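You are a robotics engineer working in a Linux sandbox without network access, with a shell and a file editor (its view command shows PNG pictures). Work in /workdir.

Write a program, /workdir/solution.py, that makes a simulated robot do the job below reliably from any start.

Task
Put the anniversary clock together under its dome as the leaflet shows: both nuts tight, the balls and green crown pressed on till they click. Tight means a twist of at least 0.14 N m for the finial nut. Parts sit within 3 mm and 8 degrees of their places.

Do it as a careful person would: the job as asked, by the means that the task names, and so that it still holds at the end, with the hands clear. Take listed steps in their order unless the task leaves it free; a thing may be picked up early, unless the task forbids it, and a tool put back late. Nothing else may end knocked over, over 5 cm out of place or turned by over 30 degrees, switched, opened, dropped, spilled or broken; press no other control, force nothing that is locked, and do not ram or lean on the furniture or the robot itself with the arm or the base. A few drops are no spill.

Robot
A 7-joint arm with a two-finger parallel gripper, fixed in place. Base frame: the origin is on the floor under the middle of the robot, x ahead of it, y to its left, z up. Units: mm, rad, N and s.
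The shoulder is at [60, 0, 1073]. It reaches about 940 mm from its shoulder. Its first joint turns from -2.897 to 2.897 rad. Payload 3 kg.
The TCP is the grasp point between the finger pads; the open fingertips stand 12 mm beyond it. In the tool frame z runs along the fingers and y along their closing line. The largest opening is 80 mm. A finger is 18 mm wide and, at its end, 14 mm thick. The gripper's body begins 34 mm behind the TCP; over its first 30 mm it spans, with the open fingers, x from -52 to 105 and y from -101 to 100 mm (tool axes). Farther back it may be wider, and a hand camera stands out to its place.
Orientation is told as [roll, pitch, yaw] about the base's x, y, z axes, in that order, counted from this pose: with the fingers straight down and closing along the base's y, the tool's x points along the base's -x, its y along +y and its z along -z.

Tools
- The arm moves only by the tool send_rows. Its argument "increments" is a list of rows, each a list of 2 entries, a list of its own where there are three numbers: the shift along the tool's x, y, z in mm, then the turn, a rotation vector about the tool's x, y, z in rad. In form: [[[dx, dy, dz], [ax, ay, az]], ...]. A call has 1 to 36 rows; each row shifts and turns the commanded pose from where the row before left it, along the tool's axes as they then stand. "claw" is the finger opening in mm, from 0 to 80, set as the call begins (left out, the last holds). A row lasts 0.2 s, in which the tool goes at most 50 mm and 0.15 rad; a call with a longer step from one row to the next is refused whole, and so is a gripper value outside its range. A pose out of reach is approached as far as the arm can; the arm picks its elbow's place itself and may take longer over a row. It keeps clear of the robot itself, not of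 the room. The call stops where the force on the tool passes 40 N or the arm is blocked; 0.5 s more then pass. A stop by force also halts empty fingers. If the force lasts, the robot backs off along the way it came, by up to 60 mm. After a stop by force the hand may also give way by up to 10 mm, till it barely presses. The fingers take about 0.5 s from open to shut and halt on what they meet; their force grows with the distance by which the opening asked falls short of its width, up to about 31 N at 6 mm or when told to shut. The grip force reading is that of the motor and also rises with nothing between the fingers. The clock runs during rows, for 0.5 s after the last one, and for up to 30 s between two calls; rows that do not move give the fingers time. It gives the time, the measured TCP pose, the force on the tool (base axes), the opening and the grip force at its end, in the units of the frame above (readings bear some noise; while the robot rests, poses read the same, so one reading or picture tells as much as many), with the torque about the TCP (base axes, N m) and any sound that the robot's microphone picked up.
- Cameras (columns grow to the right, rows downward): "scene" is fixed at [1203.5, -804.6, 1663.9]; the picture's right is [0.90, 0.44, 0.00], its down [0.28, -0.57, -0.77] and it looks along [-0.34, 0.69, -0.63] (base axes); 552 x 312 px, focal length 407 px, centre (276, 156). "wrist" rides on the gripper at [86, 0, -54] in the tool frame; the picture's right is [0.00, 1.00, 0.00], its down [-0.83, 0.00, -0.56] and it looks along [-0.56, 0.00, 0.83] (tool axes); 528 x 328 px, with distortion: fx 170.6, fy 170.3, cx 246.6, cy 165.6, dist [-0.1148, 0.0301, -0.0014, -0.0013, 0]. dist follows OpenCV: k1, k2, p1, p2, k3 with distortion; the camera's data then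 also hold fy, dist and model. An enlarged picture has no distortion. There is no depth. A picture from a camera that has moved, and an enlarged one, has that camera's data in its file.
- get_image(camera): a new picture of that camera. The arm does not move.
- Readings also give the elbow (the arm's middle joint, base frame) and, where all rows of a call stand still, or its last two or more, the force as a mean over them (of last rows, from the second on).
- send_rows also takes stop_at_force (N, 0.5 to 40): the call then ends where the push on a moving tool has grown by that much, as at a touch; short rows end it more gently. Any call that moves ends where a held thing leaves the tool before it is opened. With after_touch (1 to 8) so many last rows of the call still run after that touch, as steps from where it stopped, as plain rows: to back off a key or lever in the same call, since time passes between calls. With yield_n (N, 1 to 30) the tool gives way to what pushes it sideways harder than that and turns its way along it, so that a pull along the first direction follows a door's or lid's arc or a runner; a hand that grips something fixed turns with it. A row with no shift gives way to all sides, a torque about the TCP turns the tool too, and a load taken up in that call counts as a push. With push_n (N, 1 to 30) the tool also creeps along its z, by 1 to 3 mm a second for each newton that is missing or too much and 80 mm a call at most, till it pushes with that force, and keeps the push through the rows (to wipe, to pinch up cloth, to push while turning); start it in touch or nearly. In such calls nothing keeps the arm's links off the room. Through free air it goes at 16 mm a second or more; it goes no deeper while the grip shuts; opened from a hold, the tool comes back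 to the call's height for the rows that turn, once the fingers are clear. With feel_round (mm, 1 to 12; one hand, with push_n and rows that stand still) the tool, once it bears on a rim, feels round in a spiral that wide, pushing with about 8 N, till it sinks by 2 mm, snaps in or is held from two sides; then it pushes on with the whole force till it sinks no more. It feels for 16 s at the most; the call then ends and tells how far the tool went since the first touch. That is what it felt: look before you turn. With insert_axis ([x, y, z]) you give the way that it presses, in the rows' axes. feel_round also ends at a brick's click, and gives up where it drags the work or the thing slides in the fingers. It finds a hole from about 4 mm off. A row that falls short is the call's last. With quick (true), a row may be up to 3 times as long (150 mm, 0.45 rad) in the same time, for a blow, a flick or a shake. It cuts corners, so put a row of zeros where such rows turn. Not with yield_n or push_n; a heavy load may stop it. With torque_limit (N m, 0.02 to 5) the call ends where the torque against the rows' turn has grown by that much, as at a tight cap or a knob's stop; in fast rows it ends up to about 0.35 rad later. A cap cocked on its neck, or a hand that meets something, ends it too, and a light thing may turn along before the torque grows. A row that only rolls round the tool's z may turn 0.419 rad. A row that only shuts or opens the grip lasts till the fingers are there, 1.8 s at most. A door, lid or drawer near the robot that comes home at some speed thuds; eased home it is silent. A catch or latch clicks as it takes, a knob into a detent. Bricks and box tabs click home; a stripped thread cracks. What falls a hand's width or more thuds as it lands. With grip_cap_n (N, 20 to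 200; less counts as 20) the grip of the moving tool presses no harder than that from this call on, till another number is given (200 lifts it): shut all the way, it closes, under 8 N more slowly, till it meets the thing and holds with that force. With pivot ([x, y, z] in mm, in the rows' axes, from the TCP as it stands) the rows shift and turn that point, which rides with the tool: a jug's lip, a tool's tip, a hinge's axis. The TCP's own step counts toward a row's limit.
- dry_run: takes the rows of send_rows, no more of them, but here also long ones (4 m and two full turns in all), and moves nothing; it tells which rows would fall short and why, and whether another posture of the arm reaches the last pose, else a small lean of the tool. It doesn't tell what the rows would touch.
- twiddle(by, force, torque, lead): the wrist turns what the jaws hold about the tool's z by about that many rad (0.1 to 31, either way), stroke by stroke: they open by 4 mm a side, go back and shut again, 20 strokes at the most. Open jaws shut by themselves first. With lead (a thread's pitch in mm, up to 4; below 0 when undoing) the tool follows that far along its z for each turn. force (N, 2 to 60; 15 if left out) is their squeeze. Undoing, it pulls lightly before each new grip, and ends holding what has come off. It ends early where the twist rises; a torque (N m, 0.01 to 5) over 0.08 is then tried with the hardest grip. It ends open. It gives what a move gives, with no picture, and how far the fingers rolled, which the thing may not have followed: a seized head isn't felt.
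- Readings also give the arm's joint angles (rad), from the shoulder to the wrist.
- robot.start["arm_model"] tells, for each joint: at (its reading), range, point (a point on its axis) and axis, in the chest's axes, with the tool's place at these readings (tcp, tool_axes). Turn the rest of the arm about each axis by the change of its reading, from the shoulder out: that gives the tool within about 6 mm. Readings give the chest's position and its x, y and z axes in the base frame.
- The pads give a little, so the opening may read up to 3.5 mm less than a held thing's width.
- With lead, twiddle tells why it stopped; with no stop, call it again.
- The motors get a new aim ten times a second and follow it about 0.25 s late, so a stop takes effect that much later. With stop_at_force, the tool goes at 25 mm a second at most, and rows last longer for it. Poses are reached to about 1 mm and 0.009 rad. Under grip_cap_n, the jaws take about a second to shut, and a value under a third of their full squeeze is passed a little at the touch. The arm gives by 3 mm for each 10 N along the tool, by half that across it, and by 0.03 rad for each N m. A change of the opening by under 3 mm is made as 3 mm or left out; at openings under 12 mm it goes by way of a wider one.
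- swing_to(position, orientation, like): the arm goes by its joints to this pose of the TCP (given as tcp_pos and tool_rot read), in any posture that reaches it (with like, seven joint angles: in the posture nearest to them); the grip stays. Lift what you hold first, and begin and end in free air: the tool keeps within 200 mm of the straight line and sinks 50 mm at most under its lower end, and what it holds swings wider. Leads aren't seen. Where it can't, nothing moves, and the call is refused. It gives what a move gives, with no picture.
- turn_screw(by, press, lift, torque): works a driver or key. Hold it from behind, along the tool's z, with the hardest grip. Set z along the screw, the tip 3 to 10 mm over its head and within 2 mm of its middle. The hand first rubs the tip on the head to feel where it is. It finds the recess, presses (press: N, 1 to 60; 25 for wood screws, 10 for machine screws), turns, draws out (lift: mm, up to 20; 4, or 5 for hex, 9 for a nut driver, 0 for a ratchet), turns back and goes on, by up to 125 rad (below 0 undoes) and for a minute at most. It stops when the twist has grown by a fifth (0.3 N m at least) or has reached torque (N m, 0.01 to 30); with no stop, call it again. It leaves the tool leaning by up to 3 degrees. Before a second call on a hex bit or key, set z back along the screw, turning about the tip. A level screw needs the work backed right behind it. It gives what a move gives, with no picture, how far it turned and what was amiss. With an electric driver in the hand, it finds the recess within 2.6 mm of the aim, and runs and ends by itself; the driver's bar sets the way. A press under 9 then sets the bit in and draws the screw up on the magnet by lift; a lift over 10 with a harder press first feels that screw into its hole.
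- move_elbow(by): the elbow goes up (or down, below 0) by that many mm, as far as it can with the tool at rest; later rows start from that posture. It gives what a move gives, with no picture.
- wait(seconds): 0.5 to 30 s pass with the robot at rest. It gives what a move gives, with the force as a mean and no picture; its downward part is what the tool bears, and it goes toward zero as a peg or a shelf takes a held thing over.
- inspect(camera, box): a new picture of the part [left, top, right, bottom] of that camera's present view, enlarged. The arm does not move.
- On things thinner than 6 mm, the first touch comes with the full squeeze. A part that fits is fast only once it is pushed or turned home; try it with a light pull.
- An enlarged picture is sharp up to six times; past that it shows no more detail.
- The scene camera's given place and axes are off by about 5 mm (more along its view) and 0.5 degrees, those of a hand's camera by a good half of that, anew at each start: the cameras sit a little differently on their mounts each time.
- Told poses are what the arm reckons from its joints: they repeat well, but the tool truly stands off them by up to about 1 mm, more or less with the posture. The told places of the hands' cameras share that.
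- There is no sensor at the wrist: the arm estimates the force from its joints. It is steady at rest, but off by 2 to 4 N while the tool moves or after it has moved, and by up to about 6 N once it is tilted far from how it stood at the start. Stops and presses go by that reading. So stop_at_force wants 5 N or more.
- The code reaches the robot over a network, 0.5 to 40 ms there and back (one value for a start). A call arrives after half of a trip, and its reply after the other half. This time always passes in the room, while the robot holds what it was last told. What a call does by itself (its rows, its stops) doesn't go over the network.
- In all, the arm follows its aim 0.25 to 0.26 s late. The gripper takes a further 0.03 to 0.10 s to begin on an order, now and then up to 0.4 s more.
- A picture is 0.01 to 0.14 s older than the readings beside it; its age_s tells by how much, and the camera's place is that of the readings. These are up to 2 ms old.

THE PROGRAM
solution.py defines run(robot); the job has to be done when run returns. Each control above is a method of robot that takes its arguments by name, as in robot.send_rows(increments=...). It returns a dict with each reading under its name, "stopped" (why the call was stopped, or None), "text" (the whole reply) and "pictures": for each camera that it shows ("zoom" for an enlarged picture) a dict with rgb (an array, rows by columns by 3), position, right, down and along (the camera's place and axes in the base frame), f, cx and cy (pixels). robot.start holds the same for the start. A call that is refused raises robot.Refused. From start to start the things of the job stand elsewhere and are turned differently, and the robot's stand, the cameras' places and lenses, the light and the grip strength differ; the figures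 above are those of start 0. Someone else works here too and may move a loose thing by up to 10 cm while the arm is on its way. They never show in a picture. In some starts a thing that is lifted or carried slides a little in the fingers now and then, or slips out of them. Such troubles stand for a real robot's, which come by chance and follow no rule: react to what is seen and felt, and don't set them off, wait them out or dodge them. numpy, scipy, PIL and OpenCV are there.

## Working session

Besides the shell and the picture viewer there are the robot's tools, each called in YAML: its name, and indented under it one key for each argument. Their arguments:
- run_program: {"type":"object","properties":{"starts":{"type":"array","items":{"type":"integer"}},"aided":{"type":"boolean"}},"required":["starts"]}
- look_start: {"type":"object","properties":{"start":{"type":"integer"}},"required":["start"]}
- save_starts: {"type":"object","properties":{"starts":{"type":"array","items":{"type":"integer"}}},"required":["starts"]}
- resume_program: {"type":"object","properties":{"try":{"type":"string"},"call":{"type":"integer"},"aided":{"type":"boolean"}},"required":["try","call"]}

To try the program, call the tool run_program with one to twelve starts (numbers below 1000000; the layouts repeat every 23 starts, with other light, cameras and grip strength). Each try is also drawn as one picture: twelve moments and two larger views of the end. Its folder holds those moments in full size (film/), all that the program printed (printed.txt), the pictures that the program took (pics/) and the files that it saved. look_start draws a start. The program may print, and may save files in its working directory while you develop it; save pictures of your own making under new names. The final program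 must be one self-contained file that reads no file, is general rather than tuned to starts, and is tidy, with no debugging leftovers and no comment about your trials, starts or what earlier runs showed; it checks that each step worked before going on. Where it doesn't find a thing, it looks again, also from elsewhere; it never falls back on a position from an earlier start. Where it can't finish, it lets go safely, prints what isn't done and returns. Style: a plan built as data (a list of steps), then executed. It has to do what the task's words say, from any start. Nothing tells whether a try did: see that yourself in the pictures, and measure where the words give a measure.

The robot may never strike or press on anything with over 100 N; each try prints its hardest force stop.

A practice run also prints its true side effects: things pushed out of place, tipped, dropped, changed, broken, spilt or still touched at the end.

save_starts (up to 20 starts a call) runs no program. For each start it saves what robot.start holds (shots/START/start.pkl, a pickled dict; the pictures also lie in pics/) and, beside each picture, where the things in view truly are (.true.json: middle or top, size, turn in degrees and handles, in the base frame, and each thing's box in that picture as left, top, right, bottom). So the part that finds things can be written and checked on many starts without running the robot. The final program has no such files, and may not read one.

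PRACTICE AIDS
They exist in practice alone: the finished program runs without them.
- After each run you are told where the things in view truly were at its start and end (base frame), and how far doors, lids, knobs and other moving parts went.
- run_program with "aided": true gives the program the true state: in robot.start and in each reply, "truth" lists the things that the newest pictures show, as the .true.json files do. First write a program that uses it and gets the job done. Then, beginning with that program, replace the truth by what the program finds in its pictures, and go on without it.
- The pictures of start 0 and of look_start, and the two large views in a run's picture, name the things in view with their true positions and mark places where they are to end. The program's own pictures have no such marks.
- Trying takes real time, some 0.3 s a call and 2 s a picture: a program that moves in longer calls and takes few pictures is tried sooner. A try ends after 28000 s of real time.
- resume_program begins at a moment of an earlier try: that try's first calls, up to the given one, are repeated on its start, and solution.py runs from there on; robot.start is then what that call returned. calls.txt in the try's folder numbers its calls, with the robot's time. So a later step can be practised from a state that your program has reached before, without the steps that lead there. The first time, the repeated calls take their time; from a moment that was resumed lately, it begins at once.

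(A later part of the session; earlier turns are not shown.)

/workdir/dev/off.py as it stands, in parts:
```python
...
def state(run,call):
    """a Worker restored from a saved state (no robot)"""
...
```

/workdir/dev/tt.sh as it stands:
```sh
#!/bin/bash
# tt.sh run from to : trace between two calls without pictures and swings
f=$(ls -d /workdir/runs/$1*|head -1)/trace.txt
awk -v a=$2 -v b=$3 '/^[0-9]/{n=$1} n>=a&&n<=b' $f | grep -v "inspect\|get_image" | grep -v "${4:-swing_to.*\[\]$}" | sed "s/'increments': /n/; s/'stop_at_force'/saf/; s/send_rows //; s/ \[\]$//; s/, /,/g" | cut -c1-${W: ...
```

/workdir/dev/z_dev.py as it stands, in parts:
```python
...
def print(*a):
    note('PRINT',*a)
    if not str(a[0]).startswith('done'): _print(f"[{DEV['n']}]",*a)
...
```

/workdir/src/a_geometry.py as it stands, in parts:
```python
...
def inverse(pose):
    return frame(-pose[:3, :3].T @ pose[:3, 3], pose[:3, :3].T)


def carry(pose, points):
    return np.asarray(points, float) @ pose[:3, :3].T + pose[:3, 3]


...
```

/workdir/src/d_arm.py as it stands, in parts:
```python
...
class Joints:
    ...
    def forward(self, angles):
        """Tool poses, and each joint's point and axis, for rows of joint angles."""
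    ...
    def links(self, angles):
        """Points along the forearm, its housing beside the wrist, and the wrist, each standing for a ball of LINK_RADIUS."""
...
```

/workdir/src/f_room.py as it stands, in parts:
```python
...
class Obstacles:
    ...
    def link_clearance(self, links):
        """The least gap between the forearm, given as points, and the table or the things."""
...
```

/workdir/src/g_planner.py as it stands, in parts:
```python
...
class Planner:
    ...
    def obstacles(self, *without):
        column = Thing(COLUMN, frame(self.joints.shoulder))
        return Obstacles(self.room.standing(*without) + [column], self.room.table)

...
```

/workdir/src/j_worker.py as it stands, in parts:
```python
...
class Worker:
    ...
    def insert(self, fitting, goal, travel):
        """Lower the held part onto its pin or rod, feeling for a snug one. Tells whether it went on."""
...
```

run_program:
  starts: [69,70,74,75,77,78]
  aided: true

```text
start 69: the program ran to its end; ended at 1650 s after 941 calls; force stops 0; side effects: none; picture: runs/047_start69/film.png
truly, at the start (base frame, mm): clock base middle [721.0, 271.0, 801.0], turned 122.0 degrees; pendulum middle [677.0, 453.0, 769.0], turned 3.0 degrees; pillar foot middle [508.0, 337.0, 757.0], turned -94.0 degrees; clock pillar middle [716.0, 73.0, 771.0], turned 119.0 degrees; pillar foot middle [418.0, 231.0, 746.0], turned 28.0 degrees; clock pillar middle [560.0, 345.0, 771.0], turned 138.0 degrees; clock platform middle [909.0, -204.0, 747.0], turned 10.0 degrees; clock movement middle [638.0, 118.0, 781.0], turned 69.0 degrees; glass dome middle [897.0, 148.0, 860.0], turned -161.0 degrees; pendulum ball middle [391.0, 497.0, 749.0], turned -166.0 degrees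; pendulum ball middle [403.0, 276.0, 749.0], turned -1.0 degrees; pendulum ball middle [504.0, 151.0, 749.0], turned 106.0 degrees; pendulum ball middle [542.0, 532.0, 749.0], turned -133.0 degrees; finial nut middle [554.0, 184.0, 749.0], turned 8.0 degrees; finial nut middle [788.0, 74.0, 749.0], turned 129.0 degrees; clock crown middle [626.0, 361.0, 748.0], turned -22.0 degrees
truly, at the end (base frame, mm): clock base middle [721.0, 270.0, 801.0], turned 122.0 degrees; pendulum middle [721.0, 270.0, 804.0], turned 122.0 degrees; clock pillar middle [695.0, 311.0, 814.0], turned 136.0 degrees; pillar foot middle [695.0, 311.0, 777.0], turned 12.0 degrees; clock pillar middle [745.0, 229.0, 814.0], turned 125.0 degrees; clock platform middle [720.0, 270.0, 852.0], turned 121.0 degrees; clock movement middle [720.0, 270.0, 891.0], turned 122.0 degrees; glass dome middle [721.0, 271.0, 882.0], turned -158.0 degrees; pendulum ball middle [699.0, 257.0, 789.0], turned 167.0 degrees; pendulum ball middle [734.0, 248.0, 789.0], turned 44.0 degrees; pendulum ball middle [707.0, 292.0, 789.0], turned -71.0 degrees; finial nut middle [746.0, 229.0, 865.0], turned -126.0 degrees; finial nut middle [695.0, 311.0, 865.0], turned 44.0 degrees; clock crown middle [720.0, 270.0, 940.0], turned -102.0 degrees; clock parts board middle [453.0, 325.0, 749.0], turned -45.0 degrees
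[70] trouble (make room round the base): the arm was stopped on its way (the held thing left the tool; the commanded pose is now the measured one)
[364] trouble (press ball 4 onto the pendulum): the fingers did not get hold of the ball
[382] trouble (press ball 4 onto the pendulum): the ball is not where it was
calls 941 pics 305 real 1764s cpu 147s mem 434

start 70: the program ran to its end; ended at 1509 s after 836 calls; force stops 0; side effects: none; picture: runs/047_start70/film.png
truly, at the start (base frame, mm): clock base middle [300.0, 490.0, 801.0], turned 0.0 degrees; pendulum middle [298.0, 643.0, 769.0], turned 52.0 degrees; pillar foot middle [128.0, 571.0, 746.0], turned -110.0 degrees; clock pillar middle [273.0, 285.0, 771.0], turned 61.0 degrees; pillar foot middle [141.0, 525.0, 746.0], turned 33.0 degrees; clock pillar middle [138.0, 609.0, 771.0], turned 91.0 degrees; clock platform middle [499.0, 412.0, 751.0], turned 152.0 degrees; clock movement middle [213.0, 340.0, 781.0], turned -156.0 degrees; glass dome middle [555.0, 614.0, 860.0], turned 78.0 degrees; pendulum ball middle [-9.0, 636.0, 749.0], turned -115.0 degrees; pendulum ball middle [94.0, 396.0, 760.0], turned 114.0 degrees; pendulum ball middle [124.0, 300.0, 749.0], turned -108.0 degrees; pendulum ball middle [39.0, 509.0, 749.0], turned -28.0 degrees; finial nut middle [423.0, 630.0, 749.0], turned -176.0 degrees; finial nut middle [526.0, 496.0, 749.0], turned -15.0 degrees; clock crown middle [211.0, 684.0, 748.0], turned 128.0 degrees
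truly, at the end (base frame, mm): clock base middle [300.0, 500.0, 801.0], turned -8.0 degrees; pendulum middle [300.0, 500.0, 804.0], turned 172.0 degrees; pillar foot middle [347.0, 493.0, 777.0], turned -148.0 degrees; clock pillar middle [252.0, 507.0, 814.0], turned 58.0 degrees; clock pillar middle [347.0, 493.0, 814.0], turned 53.0 degrees; clock platform middle [300.0, 500.0, 852.0], turned 171.0 degrees; clock movement middle [300.0, 500.0, 891.0], turned 172.0 degrees; glass dome middle [299.0, 500.0, 882.0], turned 100.0 degrees; pendulum ball middle [326.0, 496.0, 789.0], turned -69.0 degrees; pendulum ball middle [296.0, 474.0, 789.0], turned -86.0 degrees; pendulum ball middle [274.0, 504.0, 789.0], turned 40.0 degrees; finial nut middle [252.0, 507.0, 865.0], turned 93.0 degrees; finial nut middle [347.0, 493.0, 865.0], turned -57.0 degrees; clock crown middle [300.0, 500.0, 940.0], turned -93.0 degrees
[485] trouble (put pillar 2 on its rod): the pillar slipped out of the fingers
[632] trouble (screw nut 1 tight): the nut is not tight
calls 835 pics 282 real 1750s cpu 142s mem 515

start 74: the program ran to its end; ended at 2021 s after 1211 calls; force stops 0; side effects: none; picture: runs/047_start74/film.png
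truly, at the start (base frame, mm): clock base middle [580.0, 198.0, 801.0], turned 85.0 degrees; pendulum middle [518.0, 408.0, 769.0], turned -107.0 degrees; pillar foot middle [603.0, 315.0, 746.0], turned 174.0 degrees; clock pillar middle [278.0, 394.0, 771.0], turned -13.0 degrees; pillar foot middle [451.0, 299.0, 746.0], turned 17.0 degrees; clock pillar middle [621.0, 460.0, 771.0], turned 78.0 degrees; clock platform middle [520.0, -83.0, 747.0], turned -53.0 degrees; clock movement middle [360.0, -266.0, 781.0], turned 60.0 degrees; glass dome middle [569.0, -257.0, 860.0], turned 63.0 degrees; pendulum ball middle [415.0, 567.0, 749.0], turned -149.0 degrees; pendulum ball middle [320.0, 533.0, 749.0], turned -101.0 degrees; pendulum ball middle [404.0, 266.0, 749.0], turned -138.0 degrees; pendulum ball middle [376.0, 113.0, 749.0], turned 10.0 degrees; finial nut middle [325.0, -194.0, 749.0], turned 88.0 degrees; finial nut middle [493.0, 18.0, 749.0], turned 169.0 degrees; clock crown middle [667.0, 476.0, 748.0], turned 82.0 degrees
truly, at the end (base frame, mm): clock base middle [580.0, 198.0, 801.0], turned 84.0 degrees; pendulum middle [580.0, 198.0, 804.0], turned -6.0 degrees; clock pillar middle [574.0, 151.0, 814.0], turned -68.0 degrees; clock pillar middle [584.0, 246.0, 814.0], turned 58.0 degrees; clock platform middle [580.0, 198.0, 852.0], turned 84.0 degrees; clock movement middle [580.0, 198.0, 891.0], turned 84.0 degrees; glass dome middle [578.0, 199.0, 882.0], turned 120.0 degrees; pendulum ball middle [554.0, 201.0, 789.0], turned 139.0 degrees; finial nut middle [584.0, 246.0, 865.0], turned 69.0 degrees; finial nut middle [575.0, 151.0, 865.0], turned -60.0 degrees; clock crown middle [579.0, 198.0, 940.0], turned -50.0 degrees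; platform rest middle [370.0, 10.0, 749.0], turned -90.0 degrees
[223] trouble (press ball 2 onto the pendulum): the ball slipped out of the fingers
[612] trouble (press ball 2 onto the pendulum): the ball did not go on
calls 1211 pics 362 real 1987s cpu 194s mem 557

start 75: the program ran to its end; ended at 1809 s after 1115 calls; force stops 1, the hardest at 40 N; side effects: none; picture: runs/047_start75/film.png
truly, at the start (base frame, mm): clock base middle [417.0, 531.0, 801.0], turned -70.0 degrees; pendulum middle [197.0, 395.0, 769.0], turned -35.0 degrees; pillar foot middle [151.0, 736.0, 746.0], turned -72.0 degrees; clock pillar middle [347.0, 349.0, 771.0], turned -94.0 degrees; pillar foot middle [234.0, 624.0, 746.0], turned -111.0 degrees; clock pillar middle [122.0, 423.0, 771.0], turned 143.0 degrees; clock platform middle [531.0, 87.0, 747.0], turned 25.0 degrees; clock movement middle [608.0, 479.0, 781.0], turned -32.0 degrees; glass dome middle [656.0, 260.0, 860.0], turned 4.0 degrees; pendulum ball middle [246.0, 785.0, 749.0], turned 83.0 degrees; pendulum ball middle [305.0, 670.0, 749.0], turned 132.0 degrees; pendulum ball middle [257.0, 337.0, 749.0], turned -155.0 degrees; pendulum ball middle [99.0, 656.0, 760.0], turned -134.0 degrees; finial nut middle [275.0, 467.0, 749.0], turned 115.0 degrees; finial nut middle [554.0, 402.0, 749.0], turned -177.0 degrees; clock crown middle [158.0, 456.0, 748.0], turned 51.0 degrees
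truly, at the end (base frame, mm): clock base middle [418.0, 528.0, 801.0], turned -71.0 degrees; pendulum middle [418.0, 529.0, 804.0], turned 19.0 degrees; pillar foot middle [433.0, 483.0, 777.0], turned -102.0 degrees; clock pillar middle [433.0, 483.0, 814.0], turned -93.0 degrees; pillar foot middle [402.0, 574.0, 777.0], turned -122.0 degrees; clock pillar middle [402.0, 574.0, 814.0], turned 118.0 degrees; clock platform middle [418.0, 529.0, 852.0], turned 109.0 degrees; clock movement middle [418.0, 529.0, 891.0], turned -74.0 degrees; glass dome middle [418.0, 530.0, 882.0], turned 37.0 degrees; pendulum ball middle [443.0, 537.0, 789.0], turned 41.0 degrees; pendulum ball middle [410.0, 553.0, 789.0], turned -163.0 degrees; pendulum ball middle [427.0, 504.0, 789.0], turned 76.0 degrees; pendulum ball middle [394.0, 520.0, 789.0], turned -172.0 degrees; finial nut middle [434.0, 483.0, 865.0], turned -92.0 degrees; finial nut middle [402.0, 574.0, 865.0], turned -146.0 degrees; clock crown middle [418.0, 529.0, 940.0], turned -162.0 degrees
[64] trouble (put the pendulum on the centre pin): the pendulum is not where it was
[214] trouble (press ball 2 onto the pendulum): the arm was stopped on its way (the held thing left the tool; the commanded pose is now the measured one)
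[254] trouble (press ball 2 onto the pendulum): the ball slipped out of the fingers
[431] trouble (press ball 2 onto the pendulum): the ball did not go on
[741] trouble (lay the platform on the pillars): the arm was stopped on its way (the held thing left the tool; the commanded pose is now the measured one)
[863] trouble (screw nut 2 tight): the nut is not where it was
calls 1115 pics 427 real 1997s cpu 184s mem 524

start 77: the program ran to its end; ended at 1309 s after 733 calls; force stops 0; side effects: none; picture: runs/047_start77/film.png
truly, at the start (base frame, mm): clock base middle [212.0, 432.0, 801.0], turned 91.0 degrees; pendulum middle [170.0, 688.0, 769.0], turned -119.0 degrees; pillar foot middle [308.0, 541.0, 746.0], turned -137.0 degrees; clock pillar middle [381.0, 578.0, 771.0], turned -86.0 degrees; pillar foot middle [302.0, 609.0, 746.0], turned -142.0 degrees; clock pillar middle [20.0, 474.0, 771.0], turned -42.0 degrees; clock platform middle [491.0, 108.0, 747.0], turned 142.0 degrees; clock movement middle [490.0, 402.0, 781.0], turned -168.0 degrees; glass dome middle [647.0, 286.0, 860.0], turned 115.0 degrees; pendulum ball middle [252.0, 648.0, 749.0], turned 86.0 degrees; pendulum ball middle [-122.0, 677.0, 749.0], turned -106.0 degrees; pendulum ball middle [107.0, 744.0, 749.0], turned -179.0 degrees; pendulum ball middle [51.0, 763.0, 749.0], turned 93.0 degrees; finial nut middle [382.0, 395.0, 749.0], turned -131.0 degrees; finial nut middle [407.0, 111.0, 749.0], turned 105.0 degrees; clock crown middle [150.0, 792.0, 748.0], turned -39.0 degrees
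truly, at the end (base frame, mm): clock base middle [212.0, 431.0, 801.0], turned 91.0 degrees; pendulum middle [212.0, 431.0, 804.0], turned 1.0 degrees; clock pillar middle [212.0, 383.0, 814.0], turned -85.0 degrees; clock pillar middle [211.0, 479.0, 814.0], turned -67.0 degrees; clock platform middle [212.0, 431.0, 852.0], turned -90.0 degrees; clock movement middle [212.0, 431.0, 891.0], turned -89.0 degrees; glass dome middle [211.0, 433.0, 882.0], turned 160.0 degrees; pendulum ball middle [212.0, 457.0, 789.0], turned 160.0 degrees; pendulum ball middle [213.0, 405.0, 789.0], turned -25.0 degrees; pendulum ball middle [186.0, 431.0, 789.0], turned 96.0 degrees; finial nut middle [213.0, 383.0, 865.0], turned -44.0 degrees; finial nut middle [211.0, 479.0, 865.0], turned 101.0 degrees; clock crown middle [212.0, 431.0, 940.0], turned 3.0 degrees; platform rest middle [325.0, 269.0, 749.0], turned -45.0 degrees
[539] trouble (screw nut 1 tight): the arm was stopped on its way (the arm was blocked; the commanded pose is now the measured one)
calls 733 pics 234 real 1476s cpu 130s mem 580

start 78: the program ran to its end; ended at 1360 s after 799 calls; force stops 0; side effects: none; picture: runs/047_start78/film.png
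truly, at the start (base frame, mm): clock base middle [479.0, 362.0, 801.0], turned -52.0 degrees; pendulum middle [529.0, 575.0, 769.0], turned 142.0 degrees; pillar foot middle [339.0, 450.0, 757.0], turned -170.0 degrees; clock pillar middle [222.0, 528.0, 771.0], turned -104.0 degrees; pillar foot middle [599.0, 445.0, 746.0], turned -115.0 degrees; clock pillar middle [371.0, 429.0, 771.0], turned -146.0 degrees; clock platform middle [723.0, 402.0, 747.0], turned -50.0 degrees; clock movement middle [638.0, 314.0, 781.0], turned -101.0 degrees; glass dome middle [902.0, 320.0, 860.0], turned -34.0 degrees; pendulum ball middle [406.0, 622.0, 749.0], turned 166.0 degrees; pendulum ball middle [295.0, 398.0, 749.0], turned 56.0 degrees; pendulum ball middle [587.0, 608.0, 749.0], turned 18.0 degrees; pendulum ball middle [316.0, 651.0, 749.0], turned -12.0 degrees; finial nut middle [686.0, 109.0, 749.0], turned -85.0 degrees; finial nut middle [546.0, 164.0, 749.0], turned -79.0 degrees; clock crown middle [635.0, 507.0, 748.0], turned -144.0 degrees
truly, at the end (base frame, mm): clock base middle [479.0, 363.0, 801.0], turned -52.0 degrees; pendulum middle [480.0, 363.0, 804.0], turned -141.0 degrees; pillar foot middle [509.0, 325.0, 777.0], turned 168.0 degrees; clock pillar middle [509.0, 324.0, 814.0], turned -141.0 degrees; clock pillar middle [450.0, 401.0, 814.0], turned -165.0 degrees; clock platform middle [479.0, 362.0, 852.0], turned -53.0 degrees; clock movement middle [479.0, 362.0, 891.0], turned -53.0 degrees; glass dome middle [480.0, 363.0, 882.0], turned 65.0 degrees; pendulum ball middle [496.0, 343.0, 789.0], turned -125.0 degrees; pendulum ball middle [463.0, 383.0, 789.0], turned 123.0 degrees; pendulum ball middle [460.0, 346.0, 789.0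], turned 12.0 degrees; pendulum ball middle [500.0, 379.0, 789.0], turned -34.0 degrees; finial nut middle [450.0, 400.0, 865.0], turned 106.0 degrees; finial nut middle [509.0, 325.0, 865.0], turned -43.0 degrees; clock crown middle [479.0, 363.0, 940.0], turned -158.0 degrees; platform rest middle [608.0, 198.0, 749.0], turned -45.0 degrees
[744] trouble (set the dome over the clock): there is no clear way for the arm
calls 799 pics 291 real 1590s cpu 133s mem 443
```

```bash
cd /workdir && W=250 dev/tt.sh 047_start77 528 546 NOTHING; echo; grep -n "40 N\|force on the tool passed\|passes" runs/047_start75/trace.txt | cut -c1-250; W=230 dev/tt.sh 047_start78 730 752 NOTHING
```

```text
528 swing_to {} -> 744.2 [219.6,381.2,932.7] [-0.494,1.56,-0.998] F[-1.3,-0.1,1.8] w17.7
529 swing_to {} -> 745.1 [219.0,381.0,901.2] [-0.55,1.562,-1.052] F[0.4,0.4,2.8] w17.7
   # held nut [0.75] in tool [-8.08,0.05,7.38] [1.0,-0.0,-0.01] ERR [-0.6,0.1,-0.2] tilt 0/0 yaw 151/-29.0
   # update base 1 True [0.76] [211.57,431.73,739.9] ERR [-0.4,-0.3,-0.6] tilt 0/0 yaw 91/91.0
532 {n4,saf: 8.0} -> 747.1 [219.0,380.6,873.8] [-0.073,1.557,-0.576] F[0.4,0.4,2.5] w17.7
533 {n1,saf: 8.0} -> 747.9 [218.9,380.5,872.3] [-0.091,1.557,-0.591] F[0.3,0.4,2.1] w17.7
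534 {n12,saf: 6.0} -> 750.8 [219.1,380.1,864.1] [-0.071,1.555,-0.574] F[0.3,0.9,0.9] w17.7
535 {n1,saf: 8.0} -> 751.5 [219.1,380.1,864.1] [-0.084,1.557,-0.585] F[-0.2,0.0,6.4] w17.7
536 {n1} -> 752.2 [219.1,380.1,864.2] [-0.127,1.557,-0.628] F[0.1,0.6,1.9] w17.7
   # lower -> 0.03 ERR [-0.3,0.6,0.0] tilt 0/0 yaw 151/-29.0
   # insert -> True nut [0.19,-0.1,0.13]
537 {n2,'claw': 33.0} -> 753.3 [219.1,380.1,865.1] [-0.089,1.557,-0.59] F[-0.7,0.2,2.8] w32.8
538 {n6} -> 755.1 [281.4,346.2,865.7] [-0.107,1.557,-0.607] F[-1.2,0.8,1.6] w32.8
539 swing_to {} -> 756.4 [320.0,405.1,887.3] [-0.061,1.555,-0.557] F[-0.3,0.3,1.8] w32.8 ['the wrist leant on something,up to 10 N','stopped: the arm was blocked; the commanded pose is now the measured one']
   # PRINT trouble (screw nut 1 tight): the arm was stopped on its way (the arm was blocked; the commanded pose is now the measured one)
   # STATE 539
540 swing_to {} -> 757.2 [320.1,404.9,891.8] [-0.079,1.555,-0.574] F[-0.2,-0.3,1.7] w32.8
541 swing_to {} -> 758.7 [224.8,380.2,921.1] [-0.023,0.787,0.095] F[0.5,1.0,0.8] w32.8
542 swing_to {} -> 760.2 [175.3,399.7,1006.7] [-0.002,0.002,0.709] F[1.4,0.1,-0.1] w32.8
544 swing_to {} -> 765.3 [248.3,463.7,1006.6] [-0.002,-0.003,-2.429] F[-0.8,1.0,-0.6] w32.8
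   # update base 2 True [0.72,0.77] [212.3,432.2,739.72] ERR [0.3,1.2,-0.8] tilt 0/0 yaw 91/91.0
   # height nut -0.5 ERR [-0.8,1.2,-0.3] tilt 0/0 yaw 151/-32.0

1140:841 twiddle {'by': 31, 'force': 15, 'torque': 0.2, 'lead': 1.0} -> 1239.1 [434.8, 482.9, 862.6] [-0.003, 0.004, 1.82] F[-2.4, 1.6, 0.4] w28.3 ['stopped: the force on the tool passed its limit at 40 N (the readings are from after the stop); the c
730 swing_to {} -> 1252.8 [816.9,219.6,1054.0] [0.004,-0.298,0.887] F[-0.7,1.2,2.6] w31.1
732 swing_to {} -> 1255.5 [769.9,339.9,1054.0] [-0.002,-0.299,-0.158] F[0.7,1.3,1.3] w31.1
   # update dome 2 True [0.72,0.74] [901.73,320.85,739.51] ERR [-0.3,0.8,-0.3] tilt 0/0 yaw 0/-34.0
   # move dome 0.2s ('cost',0.93,'slide',0,'open',37,37,'take z',[0.61,0.35,-0.71],'put z',[-0.7,-0.09,-0.71],'in tool',[162.6,0.0,166.1])
734 {n2,'claw': 37.0} -> 1256.7 [770.0,339.6,1054.1] [-0.002,-0.299,-0.157] F[0.0,1.1,2.2] w37.1
735 swing_to {} -> 1258.6 [641.6,278.1,1053.9] [0.0,-0.3,-0.157] F[0.0,0.9,2.7] w37.1
736 swing_to {} -> 1261.8 [688.6,231.9,1021.5] [-0.001,-0.787,0.527] F[0.4,1.3,2.8] w37.1
737 swing_to {} -> 1263.7 [856.5,295.4,1021.1] [-0.005,-0.785,0.53] F[0.3,0.4,3.6] w37.1
   # update dome 1 True [0.7] [902.13,320.18,739.71] ERR [0.1,0.2,-0.1] tilt 0/0 yaw 0/-34.0
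739 {n3} -> 1264.9 [884.8,310.2,990.0] [-0.005,-0.787,0.531] F[-0.3,0.4,2.8] w37.1
740 {n10,saf: 8.0} -> 1267.4 [900.5,318.9,972.7] [-0.005,-0.787,0.529] F[0.2,1.2,4.0] w37.1
741 {n2,'claw': 0.0} -> 1268.5 [900.1,319.1,972.0] [-0.005,-0.787,0.529] F[-0.6,1.2,2.2] w23.6
742 {n5} -> 1270.0 [900.3,318.6,1021.9] [-0.005,-0.785,0.529] F[0.9,1.2,-1.8] w23.6
   # held dome [0.65] in tool [162.29,0.58,166.67] [-0.7,-0.0,-0.71] ERR [-0.3,-0.6,-0.9] tilt 1/0 yaw 0/-34.0
   # move dome 0.1s ('cost',0.56,'slide',0,'open',23.0,37,'take z',[0.61,0.35,-0.71],'put z',[-0.69,-0.09,-0.71],'in tool',[162.3,0.6,166.7])
744 {n20,saf: 8.0} -> 1275.2 [900.1,318.8,1121.1] [-0.005,-0.785,0.529] F[0.1,0.6,-2.2] w23.6
   # PRINT trouble (set the dome over the clock): there is no clear way for the arm
   # STATE 744
   # move dome 0.1s ('cost',0.6,'slide',0,'open',23.0,37,'take z',[0.61,0.35,-0.71],'put z',[0.0,0.7,-0.71],'in tool',[162.3,0.6,166.7])
745 swing_to {} -> 1277.4 [896.0,218.2,1087.1] [0.0,-0.78,0.752] F[0.2,3.3,-2.9] w23.6
746 swing_to {} -> 1278.7 [870.9,140.7,1068.1] [-0.004,-0.778,1.005] F[0.0,3.8,-0.5] w23.6
747 swing_to {} -> 1280.2 [784.8,23.8,1074.6] [-0.007,-0.778,1.574] F[2.8,2.2,-1.7] w23.6
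748 swing_to {} -> 1281.2 [785.1,23.9,1012.3] [-0.005,-0.777,1.574] F[-1.3,0.9,-0.3] w23.6
749 {n4,saf: 8.0} -> 1283.0 [785.0,23.8,979.9] [-0.005,-0.778,1.573] F[0.8,0.7,1.6] w23.6
750 {n1,saf: 8.0} -> 1283.7 [785.0,23.7,980.1] [-0.005,-0.776,1.574] F[0.7,0.7,1.5] w23.6
751 {n12,saf: 6.0} -> 1286.6 [785.1,23.4,972.6] [-0.007,-0.778,1.574] F[-0.1,-0.3,1.9] w23.6
752 {n1,saf: 8.0} -> 1287.3 [785.3,22.8,972.5] [-0.007,-0.78,1.574] F[0.5,-1.5,6.0] w23.6
```

```bash
cd /workdir && W=260 dev/tt.sh 047_start70 600 665; echo; W=240 dev/tt.sh 047_start75 845 866
```

```text
600 {n1} -> 839.0 [246.7,494.8,863.5] [0.075,1.564,2.433] F[0.6,0.3,-0.3] w17.0
   # lower -> 0.9 ERR [0.2,-0.6,0.7] tilt 0/0 yaw -45/112.0
   # insert -> True nut [0.24,-0.34,0.9]
601 {n2,'claw': 33.0} -> 840.1 [246.7,494.8,863.5] [0.079,1.564,2.435] F[0.7,0.2,-0.4] w33.0
602 {n6} -> 841.9 [196.5,544.1,864.8] [0.167,1.564,2.524] F[-0.5,1.7,0.3] w33.0
   # update base 2 True [0.79,0.77] [299.55,489.8,739.48] ERR [-0.4,-0.2,-1.0] tilt 0/0 yaw 0/0.0
   # height nut -0.5 ERR [-0.4,-0.2,-0.5] tilt 0/0 yaw -45/112.0
610 {n2,'claw': 33.0} -> 852.6 [321.2,532.5,1006.9] [-0.002,0.002,-2.03] F[0.2,0.2,-1.3] w33.0
   # update base 1 True [0.77] [299.63,490.14,739.23] ERR [-0.4,0.1,-1.3] tilt 0/0 yaw 0/0.0
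613 {n3} -> 855.6 [252.1,490.1,893.4] [-0.002,0.002,-2.354] F[-0.7,-0.6,0.4] w33.0
614 {n9,saf: 8.0} -> 858.0 [251.3,490.0,867.2] [-0.002,0.002,-2.354] F[1.1,1.6,0.3] w33.0
615 {n2,'claw': 0.0} -> 859.1 [251.5,489.7,867.3] [-0.002,0.002,-2.354] F[0.6,1.1,-0.2] w17.0
616 twiddle {'by': 25,'force': 15,'torque': 0.2,'lead': 1.0} -> 918.8 [251.9,489.7,865.0] [-0.004,0.005,-0.873] F[1.2,1.2,-0.6] w28.2 ['fingers rolled: 20.595','strokes: 7']
617 twiddle {'by': 31,'force': 15,'torque': 0.2,'lead': 1.0} -> 990.3 [240.1,486.6,858.2] [0.012,0.021,0.85] F[0.0,-0.9,-1.2] w0.0 ['fingers rolled: 12.217','strokes: 5','stopped: the grip shut on nothing']
618 {n2,'claw': 33.0} -> 991.4 [240.1,486.6,858.2] [0.012,0.021,0.85] F[0.0,-0.9,-1.5] w33.0
619 {n6} -> 993.1 [241.5,486.6,929.1] [0.012,0.019,0.85] F[1.0,-0.3,0.0] w33.0
   # update base 2 True [0.62,0.6] [299.04,499.98,739.38] ERR [0.0,-0.0,-1.1] tilt 0/0 yaw -3/-7.0
   # update base 2 True [0.77,0.78] [298.97,499.84,739.43] ERR [-0.0,-0.2,-1.1] tilt 0/0 yaw -7/-7.0
   # height nut 0.0 ERR [0.3,-0.4,-2.1] tilt 0/0 yaw -52/29.0
   # PRINT trouble (screw nut 1 tight): the nut is not tight
   # STATE 632
   # update base 2 True [0.77,0.78] [299.08,499.84,739.28] ERR [0.1,-0.2,-1.2] tilt 0/0 yaw -7/-7.0
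   # height nut 0.5 ERR [0.4,-0.3,-2.3] tilt 0/0 yaw -52/29.0
638 {n2,'claw': 33.0} -> 1019.2 [302.9,453.2,1000.7] [-0.002,-0.004,1.653] F[0.2,1.2,-0.4] w33.0
   # update base 1 True [0.74] [299.17,499.95,739.69] ERR [0.2,-0.0,-0.8] tilt 0/0 yaw -7/-7.0
641 {n3} -> 1021.9 [251.3,506.0,888.1] [-0.001,-0.002,1.971] F[0.6,0.5,-0.3] w33.0
642 {n9,saf: 8.0} -> 1024.3 [251.6,505.7,863.2] [-0.001,-0.002,1.971] F[1.6,-0.3,-1.0] w33.0
643 {n2,'claw': 0.0} -> 1025.4 [251.6,505.7,863.2] [-0.001,-0.002,1.971] F[1.8,-0.3,-0.9] w18.0
644 twiddle {'by': 25,'force': 15,'torque': 0.2,'lead': 1.0} -> 1050.3 [251.6,506.0,862.5] [0.0,-0.007,0.483] F[1.0,-0.1,-0.8] w29.2 ['fingers rolled: 5.515','strokes: 4','stopped: the twist at the wrist rose to the torque asked for']
645 twiddle {'by': 25,'force': 15,'torque': 0.2,'lead': 1.0} -> 1082.3 [251.6,505.2,862.6] [0.0,-0.002,1.995] F[1.5,0.1,1.5] w28.2 ['fingers rolled: 1.588','strokes: 5','stopped: the twist at the wrist rose to the torque asked for']
646 twiddle {'by': 25,'force': 15,'torque': 0.2,'lead': 1.0} -> 1092.7 [251.6,505.2,862.6] [-0.002,-0.002,1.981] F[1.2,0.6,-0.3] w28.2 ['fingers rolled: 0.017','strokes: 2','stopped: the twist at the wrist rose to the torque asked for']
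647 {n2,'claw': 33.0} -> 1093.7 [251.6,505.2,862.6] [-0.002,-0.002,1.981] F[1.3,0.6,-0.4] w33.3
648 {n6} -> 1095.4 [251.4,504.9,932.8] [0.0,-0.002,1.979] F[0.0,0.6,-0.4] w33.3
   # update base 2 True [0.79,0.78] [298.75,500.18,739.45] ERR [-0.3,0.2,-1.0] tilt 0/0 yaw -7/-7.0
   # height nut 0.0 ERR [0.1,-0.0,-1.6] tilt 0/0 yaw -52/92.0
   # PRINT done: screw nut 1 tight
   # end screw nut 1 tight True 477s real 10s cpu
   # ===== screw nut 2 tight
   # STATE 653
   # update base 2 True [0.78,0.79] [298.79,500.12,739.47] ERR [-0.2,0.1,-1.0] tilt 0/0 yaw -7/-7.0

   # update base 2 True [0.78,0.8] [418.56,527.75,739.63] ERR [-0.4,-0.3,-0.9] tilt 0/0 yaw 109/-71.0
   # height nut -0.5 ERR [-0.7,0.4,-0.7] tilt 0/0 yaw 94/-95.0
   # PRINT done: screw nut 1 tight
   # end screw nut 1 tight True 409s real 7s cpu
   # ===== screw nut 2 tight
   # STATE 849
   # update base 2 True [0.8,0.78] [418.47,527.7,739.44] ERR [-0.5,-0.3,-1.1] tilt 0/0 yaw 109/-71.0
   # update nut 2 False [0.02,0.02] [570.32,401.57,749.23] ERR [-18.7,-75.8,1.2] tilt 90/104 yaw 178/22.0
   # update dome 1 True [0.94] [652.45,263.92,740.33] ERR [-3.6,3.9,0.5] tilt 0/0 yaw 0/4.0
   # update movement 2 True [0.58,0.6] [608.65,480.21,739.71] ERR [0.4,0.8,-0.2] tilt 0/0 yaw -36/-33.0
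   # PRINT trouble (screw nut 2 tight): the nut is not where it was
   # STATE 863
864 {n2,'claw': 80.0} -> 1339.3 [534.5,427.9,840.9] [0.0,0.3,2.249] F[-1.5,0.4,-0.8] w80.0
```

```bash
cd /workdir && sed -n '1,/^class Arm/p' src/d_arm.py; grep "update dome\|update movement\|#    dome\|#    movement\|#    rest\|update rest" runs/047_start77/trace.txt | cut -c1-150; grep -h "leant\|blocked" runs/0[34]*/trace.txt | cut -c1-260 | grep -v "#"
```

```text
# ---------------------------------------------------------------------------
# The arm: its joints, and moving it along paths of tool poses
# ---------------------------------------------------------------------------

class Trouble(Exception):
    """A step did not go as it should."""


class NoWay(Trouble):
    """The arm can't get where it was to go."""


class Joints:
    """The arm's model: where the tool is for some joint angles, and the other way round."""

    MARGIN = 0.07
    STRETCHED = 0.6

    def __init__(self, start):
        model = start["arm_model"]
        chest = frame(start["chest position"], np.array(start["chest axes"]).T)
        self.zero = np.array(model["at"])
        self.points = carry(chest, model["point"])
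        self.axes = unit(np.array(model["axis"]) @ chest[:3, :3].T)
        self.tool = chest @ frame(model["tcp"], Rotation.from_matrix(np.array(model["tool_axes"]).T).as_matrix())
        self.low, self.high = (np.array(model["range"]) + (self.MARGIN, -self.MARGIN)).T
        self.low[3] = self.STRETCHED
        self.shoulder = self.points[1]

    def forward(self, angles):
        """Tool poses, and each joint's point and axis, for rows of joint angles."""
        angles = np.atleast_2d(angles)
        pose = np.tile(np.eye(4), (len(angles), 1, 1))
        points, axes = [], []
        for point, axis, angle in zip(self.points, self.axes, (angles - self.zero).T):
            points.append(pose[:, :3, :3] @ point + pose[:, :3, 3])
            axes.append(pose[:, :3, :3] @ axis)
            cross = np.cross(np.eye(3), axis)
            link = np.tile(np.eye(4), (len(angles), 1, 1))
            link[:, :3, :3] += np.sin(angle)[:, None, None] * cross + (1 - np.cos(angle))[:, None, None] * (cross @ cross)
            link[:, :3, 3] = point - link[:, :3, :3] @ point
            pose = pose @ link
        return pose @ self.tool, np.stack(points, 1), np.stack(axes, 1)

    def first_guess(self, poses):
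        """Elbow-up angles that point the arm at each pose and turn the hand its way."""
        wrist = poses[:, :3, 3] - 200 * poses[:, :3, 2] - self.shoulder
        angles = np.tile([0.0, 0.3, 0.0, 1.9, 0.0, 0.94, 0.0], (len(poses), 1))
        angles[:, 0] = np.arctan2(wrist[:, 1], wrist[:, 0])
        left = Rotation.from_matrix(self.forward(angles)[0][:, :3, :3].transpose(0, 2, 1) @ poses[:, :3, :3]).as_quat()
        middle = (self.low[6] + self.high[6]) / 2
        angles[:, 6] = (2 * np.arctan2(left[:, 2], left[:, 3]) - middle + np.pi) % (2 * np.pi) - np.pi + middle
        return angles

    def solve(self, poses, near=None):
        """Joint angles for each pose, and whether they reach it. Without near, the elbow is kept up."""
        poses = np.reshape(poses, (-1, 4, 4))
        angles = self.first_guess(poses) if near is None else np.array(np.broadcast_to(near, (len(poses), 7)), float)
        ease = np.array([1, 1, 0.1 if near is None else 0.5, 1, 1, 1, 1])
        elbow_swing = np.maximum(np.abs(angles[:, 2]) + 0.2, 0.9)
        for _ in range(40):
            angles = np.clip(angles, self.low, self.high)
            reached, points, axes = self.forward(angles)
            miss = np.c_[(poses[:, :3, 3] - reached[:, :3, 3]) / 300,
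                         Rotation.from_matrix(poses[:, :3, :3] @ reached[:, :3, :3].transpose(0, 2, 1)).as_rotvec()]
            if np.abs(miss).max() < 2e-4:
                break
            slopes = np.concatenate([np.cross(axes, reached[:, None, :3, 3] - points) / 300, axes], 2) * ease[:, None]
            step = (slopes @ np.linalg.solve(slopes.transpose(0, 2, 1) @ slopes + 4e-4 * np.eye(6), miss[..., None]))
            step = step[..., 0] * ease
            angles = angles + step / np.maximum(np.abs(step).max(1, keepdims=True) / 0.35, 1)
        return np.clip(angles, self.low, self.high), (np.abs(miss).max(1) < 2e-3) & (np.abs(angles[:, 2]) < elbow_swing)

    def links(self, angles):
        """Points along the forearm, its housing beside the wrist, and the wrist, each standing for a ball of LINK_RADIUS."""
        poses, points, axes = self.forward(angles)
        elbow, wrist = points[:, 3], points[:, 5]
        return np.stack([elbow + (wrist - elbow) * share for share in np.linspace(0, 1, 8)]
                        + [elbow + (wrist - elbow) * share + axes[:, 5] * out for share, out in ((0.6, 40), (0.8, 55), (1, 72))]
                        + [poses[:, :3, 3] - 207 * poses[:, :3, 2]], 1)


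LINK_RADIUS = 70.0
LEVERS = np.array([800, 800, 600, 550, 250, 250, 120])


def joint_line(start, end, stride=12.0):
    """Postures from one to another, without the first, between which the hand goes about a stride."""
    return np.linspace(start, end, int(np.linalg.norm((end - start) * LEVERS) / stride) + 2)[1:]


def between(start, end, stride=20.0):
    """Poses along the straight way from one pose to another, without the first."""
    shift, turn = end[:3, 3] - start[:3, 3], turn_between(start, end)
    count = max(1, int(np.ceil(max(np.linalg.norm(shift) / stride, np.linalg.norm(turn) / (0.003 * stride)))))
    return [shifted(turned(start, turn * k / count), shift * k / count) for k in range(1, count + 1)]


class Arm:
   #    dome [646.06, 285.59, 859.03]
   #    rest [324.84, 268.92, 747.38]
   #    movement [488.71, 402.54, 779.98]
   # update movement 2 True [0.83, 0.67] [489.53, 402.61, 739.31] ERR [-0.6, 1.1, -0.6] tilt 0/0 yaw -168/-168.0
   # update movement 1 True [0.71] [489.87, 402.37, 739.36] ERR [-0.2, 0.9, -0.5] tilt 0/0 yaw -168/-168.0
   # update movement 2 True [0.81, 0.79] [489.93, 402.65, 739.5] ERR [-0.2, 1.1, -0.4] tilt 0/0 yaw -168/-168.0
   # update movement 1 True [0.69] [489.47, 402.11, 739.47] ERR [-0.6, 0.6, -0.4] tilt 0/0 yaw -167/-168.0
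   # update dome 2 True [0.81, 0.76] [648.36, 287.84, 738.99] ERR [0.4, 0.8, -0.9] tilt 0/0 yaw 0/114.0
   # update dome 1 True [0.72] [649.0, 287.88, 739.91] ERR [1.0, 0.9, 0.1] tilt 0/0 yaw 0/114.0
603 send_rows {'increments': 3} -> 777.2 [404.8, 630.8, 780.2] [0.0, 0.785, -3.072] F[-1.2, -2.7, -0.3] w33.0 ['the forearm leant on something, up to 22 N', 'stopped in row 3: the arm was blocked; the commanded pose is now the measured one']
604 send_rows {'increments': 10, 'stop_at_force': 8.0} -> 778.4 [404.8, 636.0, 781.4] [-0.019, 0.789, -3.079] F[-1.4, -3.7, -0.7] w33.0 ['the forearm leant on something, up to 45 N', 'hardest press of base, trunk or arm so far: 44 N', 'stopped in row 4: the ar
605 send_rows {'increments': 5} -> 779.9 [355.8, 630.4, 829.3] [-0.017, 0.789, -3.077] F[-1.4, -0.2, -0.3] w33.0 ['the forearm leant on something, up to 7 N', 'hardest press of base, trunk or arm so far: 44 N']
625 send_rows {'increments': 3} -> 812.3 [402.2, 629.7, 779.5] [0.0, 0.785, -3.07] F[0.3, -2.0, -1.0] w33.0 ['the forearm leant on something, up to 34 N', 'hardest press of base, trunk or arm so far: 44 N', 'stopped in row 3: the arm was blocked; the commanded
626 send_rows {'increments': 10, 'stop_at_force': 8.0} -> 813.5 [404.0, 634.8, 780.9] [-0.016, 0.789, -3.077] F[1.0, -1.6, 0.5] w33.0 ['the forearm leant on something, up to 45 N', 'hardest press of base, trunk or arm so far: 44 N', 'stopped in row 4: the arm 
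627 send_rows {'increments': 5} -> 815.0 [354.8, 629.4, 828.8] [-0.014, 0.789, -3.077] F[0.8, -1.5, -0.5] w33.0 ['the forearm leant on something, up to 9 N', 'hardest press of base, trunk or arm so far: 44 N']
649 send_rows {'increments': 3} -> 847.1 [404.5, 630.3, 779.8] [0.0, 0.784, -3.075] F[0.0, -2.9, -2.0] w33.0 ['the forearm leant on something, up to 20 N', 'hardest press of base, trunk or arm so far: 44 N', 'stopped in row 3: the arm was blocked (forearm on s
650 send_rows {'increments': 10, 'stop_at_force': 8.0} -> 848.3 [405.9, 636.0, 781.3] [-0.021, 0.787, -3.088] F[-1.2, -1.9, 0.1] w33.0 ['the forearm leant on something, up to 46 N', 'hardest press of base, trunk or arm so far: 44 N', 'stopped in row 4: the arm
651 send_rows {'increments': 5} -> 849.8 [357.6, 631.5, 829.4] [-0.018, 0.787, -3.086] F[0.3, -2.0, -0.2] w33.0 ['the forearm leant on something, up to 6 N', 'hardest press of base, trunk or arm so far: 44 N']
673 send_rows {'increments': 3} -> 882.3 [402.9, 629.1, 779.6] [0.004, 0.786, -3.072] F[-2.1, -1.1, 2.0] w33.0 ['the forearm leant on something, up to 31 N', 'hardest press of base, trunk or arm so far: 44 N', 'stopped in row 3: the arm was blocked; the comman
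674 send_rows {'increments': 10, 'stop_at_force': 8.0} -> 883.5 [404.1, 633.4, 780.6] [-0.012, 0.787, -3.08] F[-1.0, -1.6, 0.8] w33.0 ['the forearm leant on something, up to 43 N', 'hardest press of base, trunk or arm so far: 44 N', 'stopped in row 4: the arm 
675 send_rows {'increments': 5} -> 885.0 [355.0, 629.5, 829.4] [-0.01, 0.789, -3.079] F[0.5, -1.4, -0.4] w33.0 ['the forearm leant on something, up to 6 N', 'hardest press of base, trunk or arm so far: 44 N']
697 send_rows {'increments': 3} -> 917.3 [403.3, 629.7, 779.8] [-0.003, 0.789, -3.075] F[-0.6, -2.6, -1.3] w33.0 ['the forearm leant on something, up to 27 N', 'hardest press of base, trunk or arm so far: 44 N', 'stopped in row 3: the arm was blocked; the comm
698 send_rows {'increments': 10, 'stop_at_force': 8.0} -> 918.5 [405.4, 633.6, 781.5] [-0.019, 0.791, -3.084] F[-1.2, -3.1, -2.4] w33.0 ['the forearm leant on something, up to 43 N', 'hardest press of base, trunk or arm so far: 44 N', 'stopped in row 4: the ar
699 send_rows {'increments': 5} -> 920.0 [355.6, 628.9, 829.3] [-0.016, 0.791, -3.082] F[-1.2, -1.8, -0.3] w33.0 ['the forearm leant on something, up to 8 N', 'hardest press of base, trunk or arm so far: 44 N']
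721 send_rows {'increments': 3} -> 952.7 [403.0, 629.3, 779.6] [0.0, 0.786, -3.076] F[-0.6, -0.8, -1.4] w33.0 ['the forearm leant on something, up to 38 N', 'hardest press of base, trunk or arm so far: 44 N', 'stopped in row 3: the arm was blocked; the command
722 send_rows {'increments': 10, 'stop_at_force': 8.0} -> 953.9 [404.2, 634.0, 780.6] [-0.018, 0.787, -3.084] F[-1.6, -2.1, -1.3] w33.0 ['the forearm leant on something, up to 44 N', 'hardest press of base, trunk or arm so far: 44 N', 'stopped in row 4: the ar
723 send_rows {'increments': 5} -> 955.5 [355.3, 629.7, 829.1] [-0.016, 0.787, -3.082] F[-0.9, -1.8, -1.5] w33.0 ['the forearm leant on something, up to 5 N', 'hardest press of base, trunk or arm so far: 44 N']
745 send_rows {'increments': 3} -> 988.0 [404.1, 628.5, 779.5] [-0.004, 0.782, -3.079] F[-2.3, -1.8, -2.3] w33.0 ['the forearm leant on something, up to 12 N', 'hardest press of base, trunk or arm so far: 44 N', 'stopped in row 3: the arm was blocked; the comm
746 send_rows {'increments': 10, 'stop_at_force': 8.0} -> 989.2 [406.0, 632.6, 781.1] [-0.021, 0.786, -3.088] F[-2.0, -1.5, -1.0] w33.0 ['the forearm leant on something, up to 42 N', 'hardest press of base, trunk or arm so far: 44 N', 'stopped in row 4: the ar
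747 send_rows {'increments': 5} -> 990.7 [357.3, 628.7, 829.2] [-0.019, 0.786, -3.086] F[-0.2, -1.5, 1.0] w33.0 ['the forearm leant on something, up to 7 N', 'hardest press of base, trunk or arm so far: 44 N']
767 send_rows {'increments': 3} -> 1023.3 [402.9, 630.3, 779.5] [0.004, 0.784, -3.067] F[-2.2, -1.4, 0.0] w33.0 ['the forearm leant on something, up to 13 N', 'hardest press of base, trunk or arm so far: 44 N', 'stopped in row 3: the arm was blocked; the comma
768 send_rows {'increments': 10, 'stop_at_force': 8.0} -> 1024.4 [404.2, 633.3, 780.6] [-0.012, 0.785, -3.075] F[-1.9, -2.3, -0.1] w33.0 ['the forearm leant on something, up to 44 N', 'hardest press of base, trunk or arm so far: 44 N', 'stopped in row 3: the a
769 send_rows {'increments': 5} -> 1025.9 [355.2, 629.5, 828.6] [-0.012, 0.785, -3.075] F[-1.5, -2.7, -0.8] w33.0 ['the forearm leant on something, up to 7 N', 'hardest press of base, trunk or arm so far: 44 N']
539 swing_to {} -> 756.4 [320.0, 405.1, 887.3] [-0.061, 1.555, -0.557] F[-0.3, 0.3, 1.8] w32.8 ['the wrist leant on something, up to 10 N', 'stopped: the arm was blocked; the commanded pose is now the measured one']
```

```bash
cd /workdir && cat > dev/r3.py <<'EOF'
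import sys;sys.path.insert(0,'/workdir/dev')
from off import *
w=state('047_start77',539);a=w.arm.angles;print(a)
P,pts,ax=w.arm.joints.forward(a);print(P[0]);print(pts[0]);print(ax[0])
L=w.arm.joints.links(a)[0]
for t in w.room.things:
    sk=carry(t.pose,t.kind.shape.skin);d=cdist(L,sk)
    if d.min()<130:
        i,j=np.unravel_index(d.argmin(),d.shape);print(t.kind.name,d.min(),i,L[i],sk[j],'in tool',carry(inverse(P[0]),sk[j]))
print(w.planner.obstacles().link_clearance(L[None]))
EOF
OMP_NUM_THREADS=1 python3 dev/r3.py; sed -n '/^def hand_shape/,/^$/p' src/b_parts.py; sed -n 58,88p src/b_parts.py
```

```text
[0.56 0.65 0.02 2.02 1.1  1.77 0.43]
[[ -0.02   0.47  -0.88 320.22]
 [  0.01   0.88   0.47 405.06]
 [  1.    -0.    -0.02 887.43]
 [  0.     0.     0.     1.  ]]
[[  59.9     0.   1073.  ]
 [  59.9     0.   1073.  ]
 [ 222.19  100.64 1324.72]
 [ 277.12  136.88 1274.92]
 [ 483.89  275.41  971.16]
 [ 483.89  275.41  971.16]
 [ 408.26  357.67  889.15]]
[[ 0.    0.    1.  ]
 [-0.53  0.85  0.  ]
 [ 0.51  0.32  0.8 ]
 [-0.54  0.84  0.01]
 [ 0.38  0.26 -0.89]
 [ 0.43  0.8   0.41]
 [-0.88  0.47 -0.02]]
dome 78.1375300730307 11 [502.4  306.85 891.07] [579.48 295.29 885.55] in tool [  -6.78   26.41 -280.22]
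movement 114.7041117070203 11 [502.4  306.85 891.07] [493.06 387.81 810.36] in tool [ -79.83   66.9  -158.94]
0.15795053216139365
def hand_shape(opening):
    """The gripper with its camera, in the tool's frame."""
    return Shape(PALM.solids + finger_solids(-1, opening / 2) + finger_solids(1, opening / 2) + [
        Prism(rectangle(11, 15, (-41, 0)), -84, -45),
        across_hand([(90, -83), (110, -68), (94, -47), (74, -61)], -15, 15),
        across_hand([(28, -99), (82, -76), (78, -65), (24, -88)], -6, 6),
        Lathe([(45, -200), (45, -108)]), Prism(rectangle(36, 30, (0, -62)), -152, -108)])
LEAFLET_SHAPE = Shape([Prism(rectangle(211, 152, (0, 152)), -2, 0, frame(Z * 2, X * np.pi / 3))], step=6.0)


def across_hand(outline, low, high):
    """A solid with an (x, z) outline in the tool's frame, between two places on the closing line."""
    return Prism(outline, -max(low, high), -min(low, high), frame(turn=X * np.pi / 2))


def finger_solids(side, face):
    tip = [(-9, -6), (9, -6), (9, 10.5), (7.5, 12), (-7.5, 12), (-9, 10.5)]
    return [across_hand(outline, side * (face + inner), side * (face + outer)) for outline, inner, outer in (
        (tip, 0, 14.5), (rectangle(10, 4.5, (0, -10.5)), 9, 21), (rectangle(11, 9.5, (0, -24.5)), 11, 26))]


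FINGERS = {side: Shape(finger_solids(side, 0)) for side in (-1, 1)}
FINGER_LINES = {side: Shape([Prism(rectangle(7, 4, (0, side * 5)), -4, 11)], [Strokes(np.array([
    [(8.87, 9.45, -4.87), (8.87, 9.45, 10)], [(9.17, 14.32, -4.87), (9.17, 14.32, 10)],
    [(7.37, 2, 12), (7.37, 12.8, 12)], [(-7.67, 2, -4.87), (-7.67, 7.45, -4.87)]]) * (1, side, 1))], 0.5, True)
    for side in (-1, 1)}
PALM = Shape([across_hand([(-29, -112), (29, -112), (24.5, -70), (20.5, -45), (15.5, -34), (-15.5, -34),
                           (-20.5, -45), (-24.5, -70)], -102, 102)])


@functools.cache
def hand_shape(opening):
    """The gripper with its camera, in the tool's frame."""
    return Shape(PALM.solids + finger_solids(-1, opening / 2) + finger_solids(1, opening / 2) + [
        Prism(rectangle(11, 15, (-41, 0)), -84, -45),
        across_hand([(90, -83), (110, -68), (94, -47), (74, -61)], -15, 15),
        across_hand([(28, -99), (82, -76), (78, -65), (24, -88)], -6, 6),
        Lathe([(45, -200), (45, -108)]), Prism(rectangle(36, 30, (0, -62)), -152, -108)])
```

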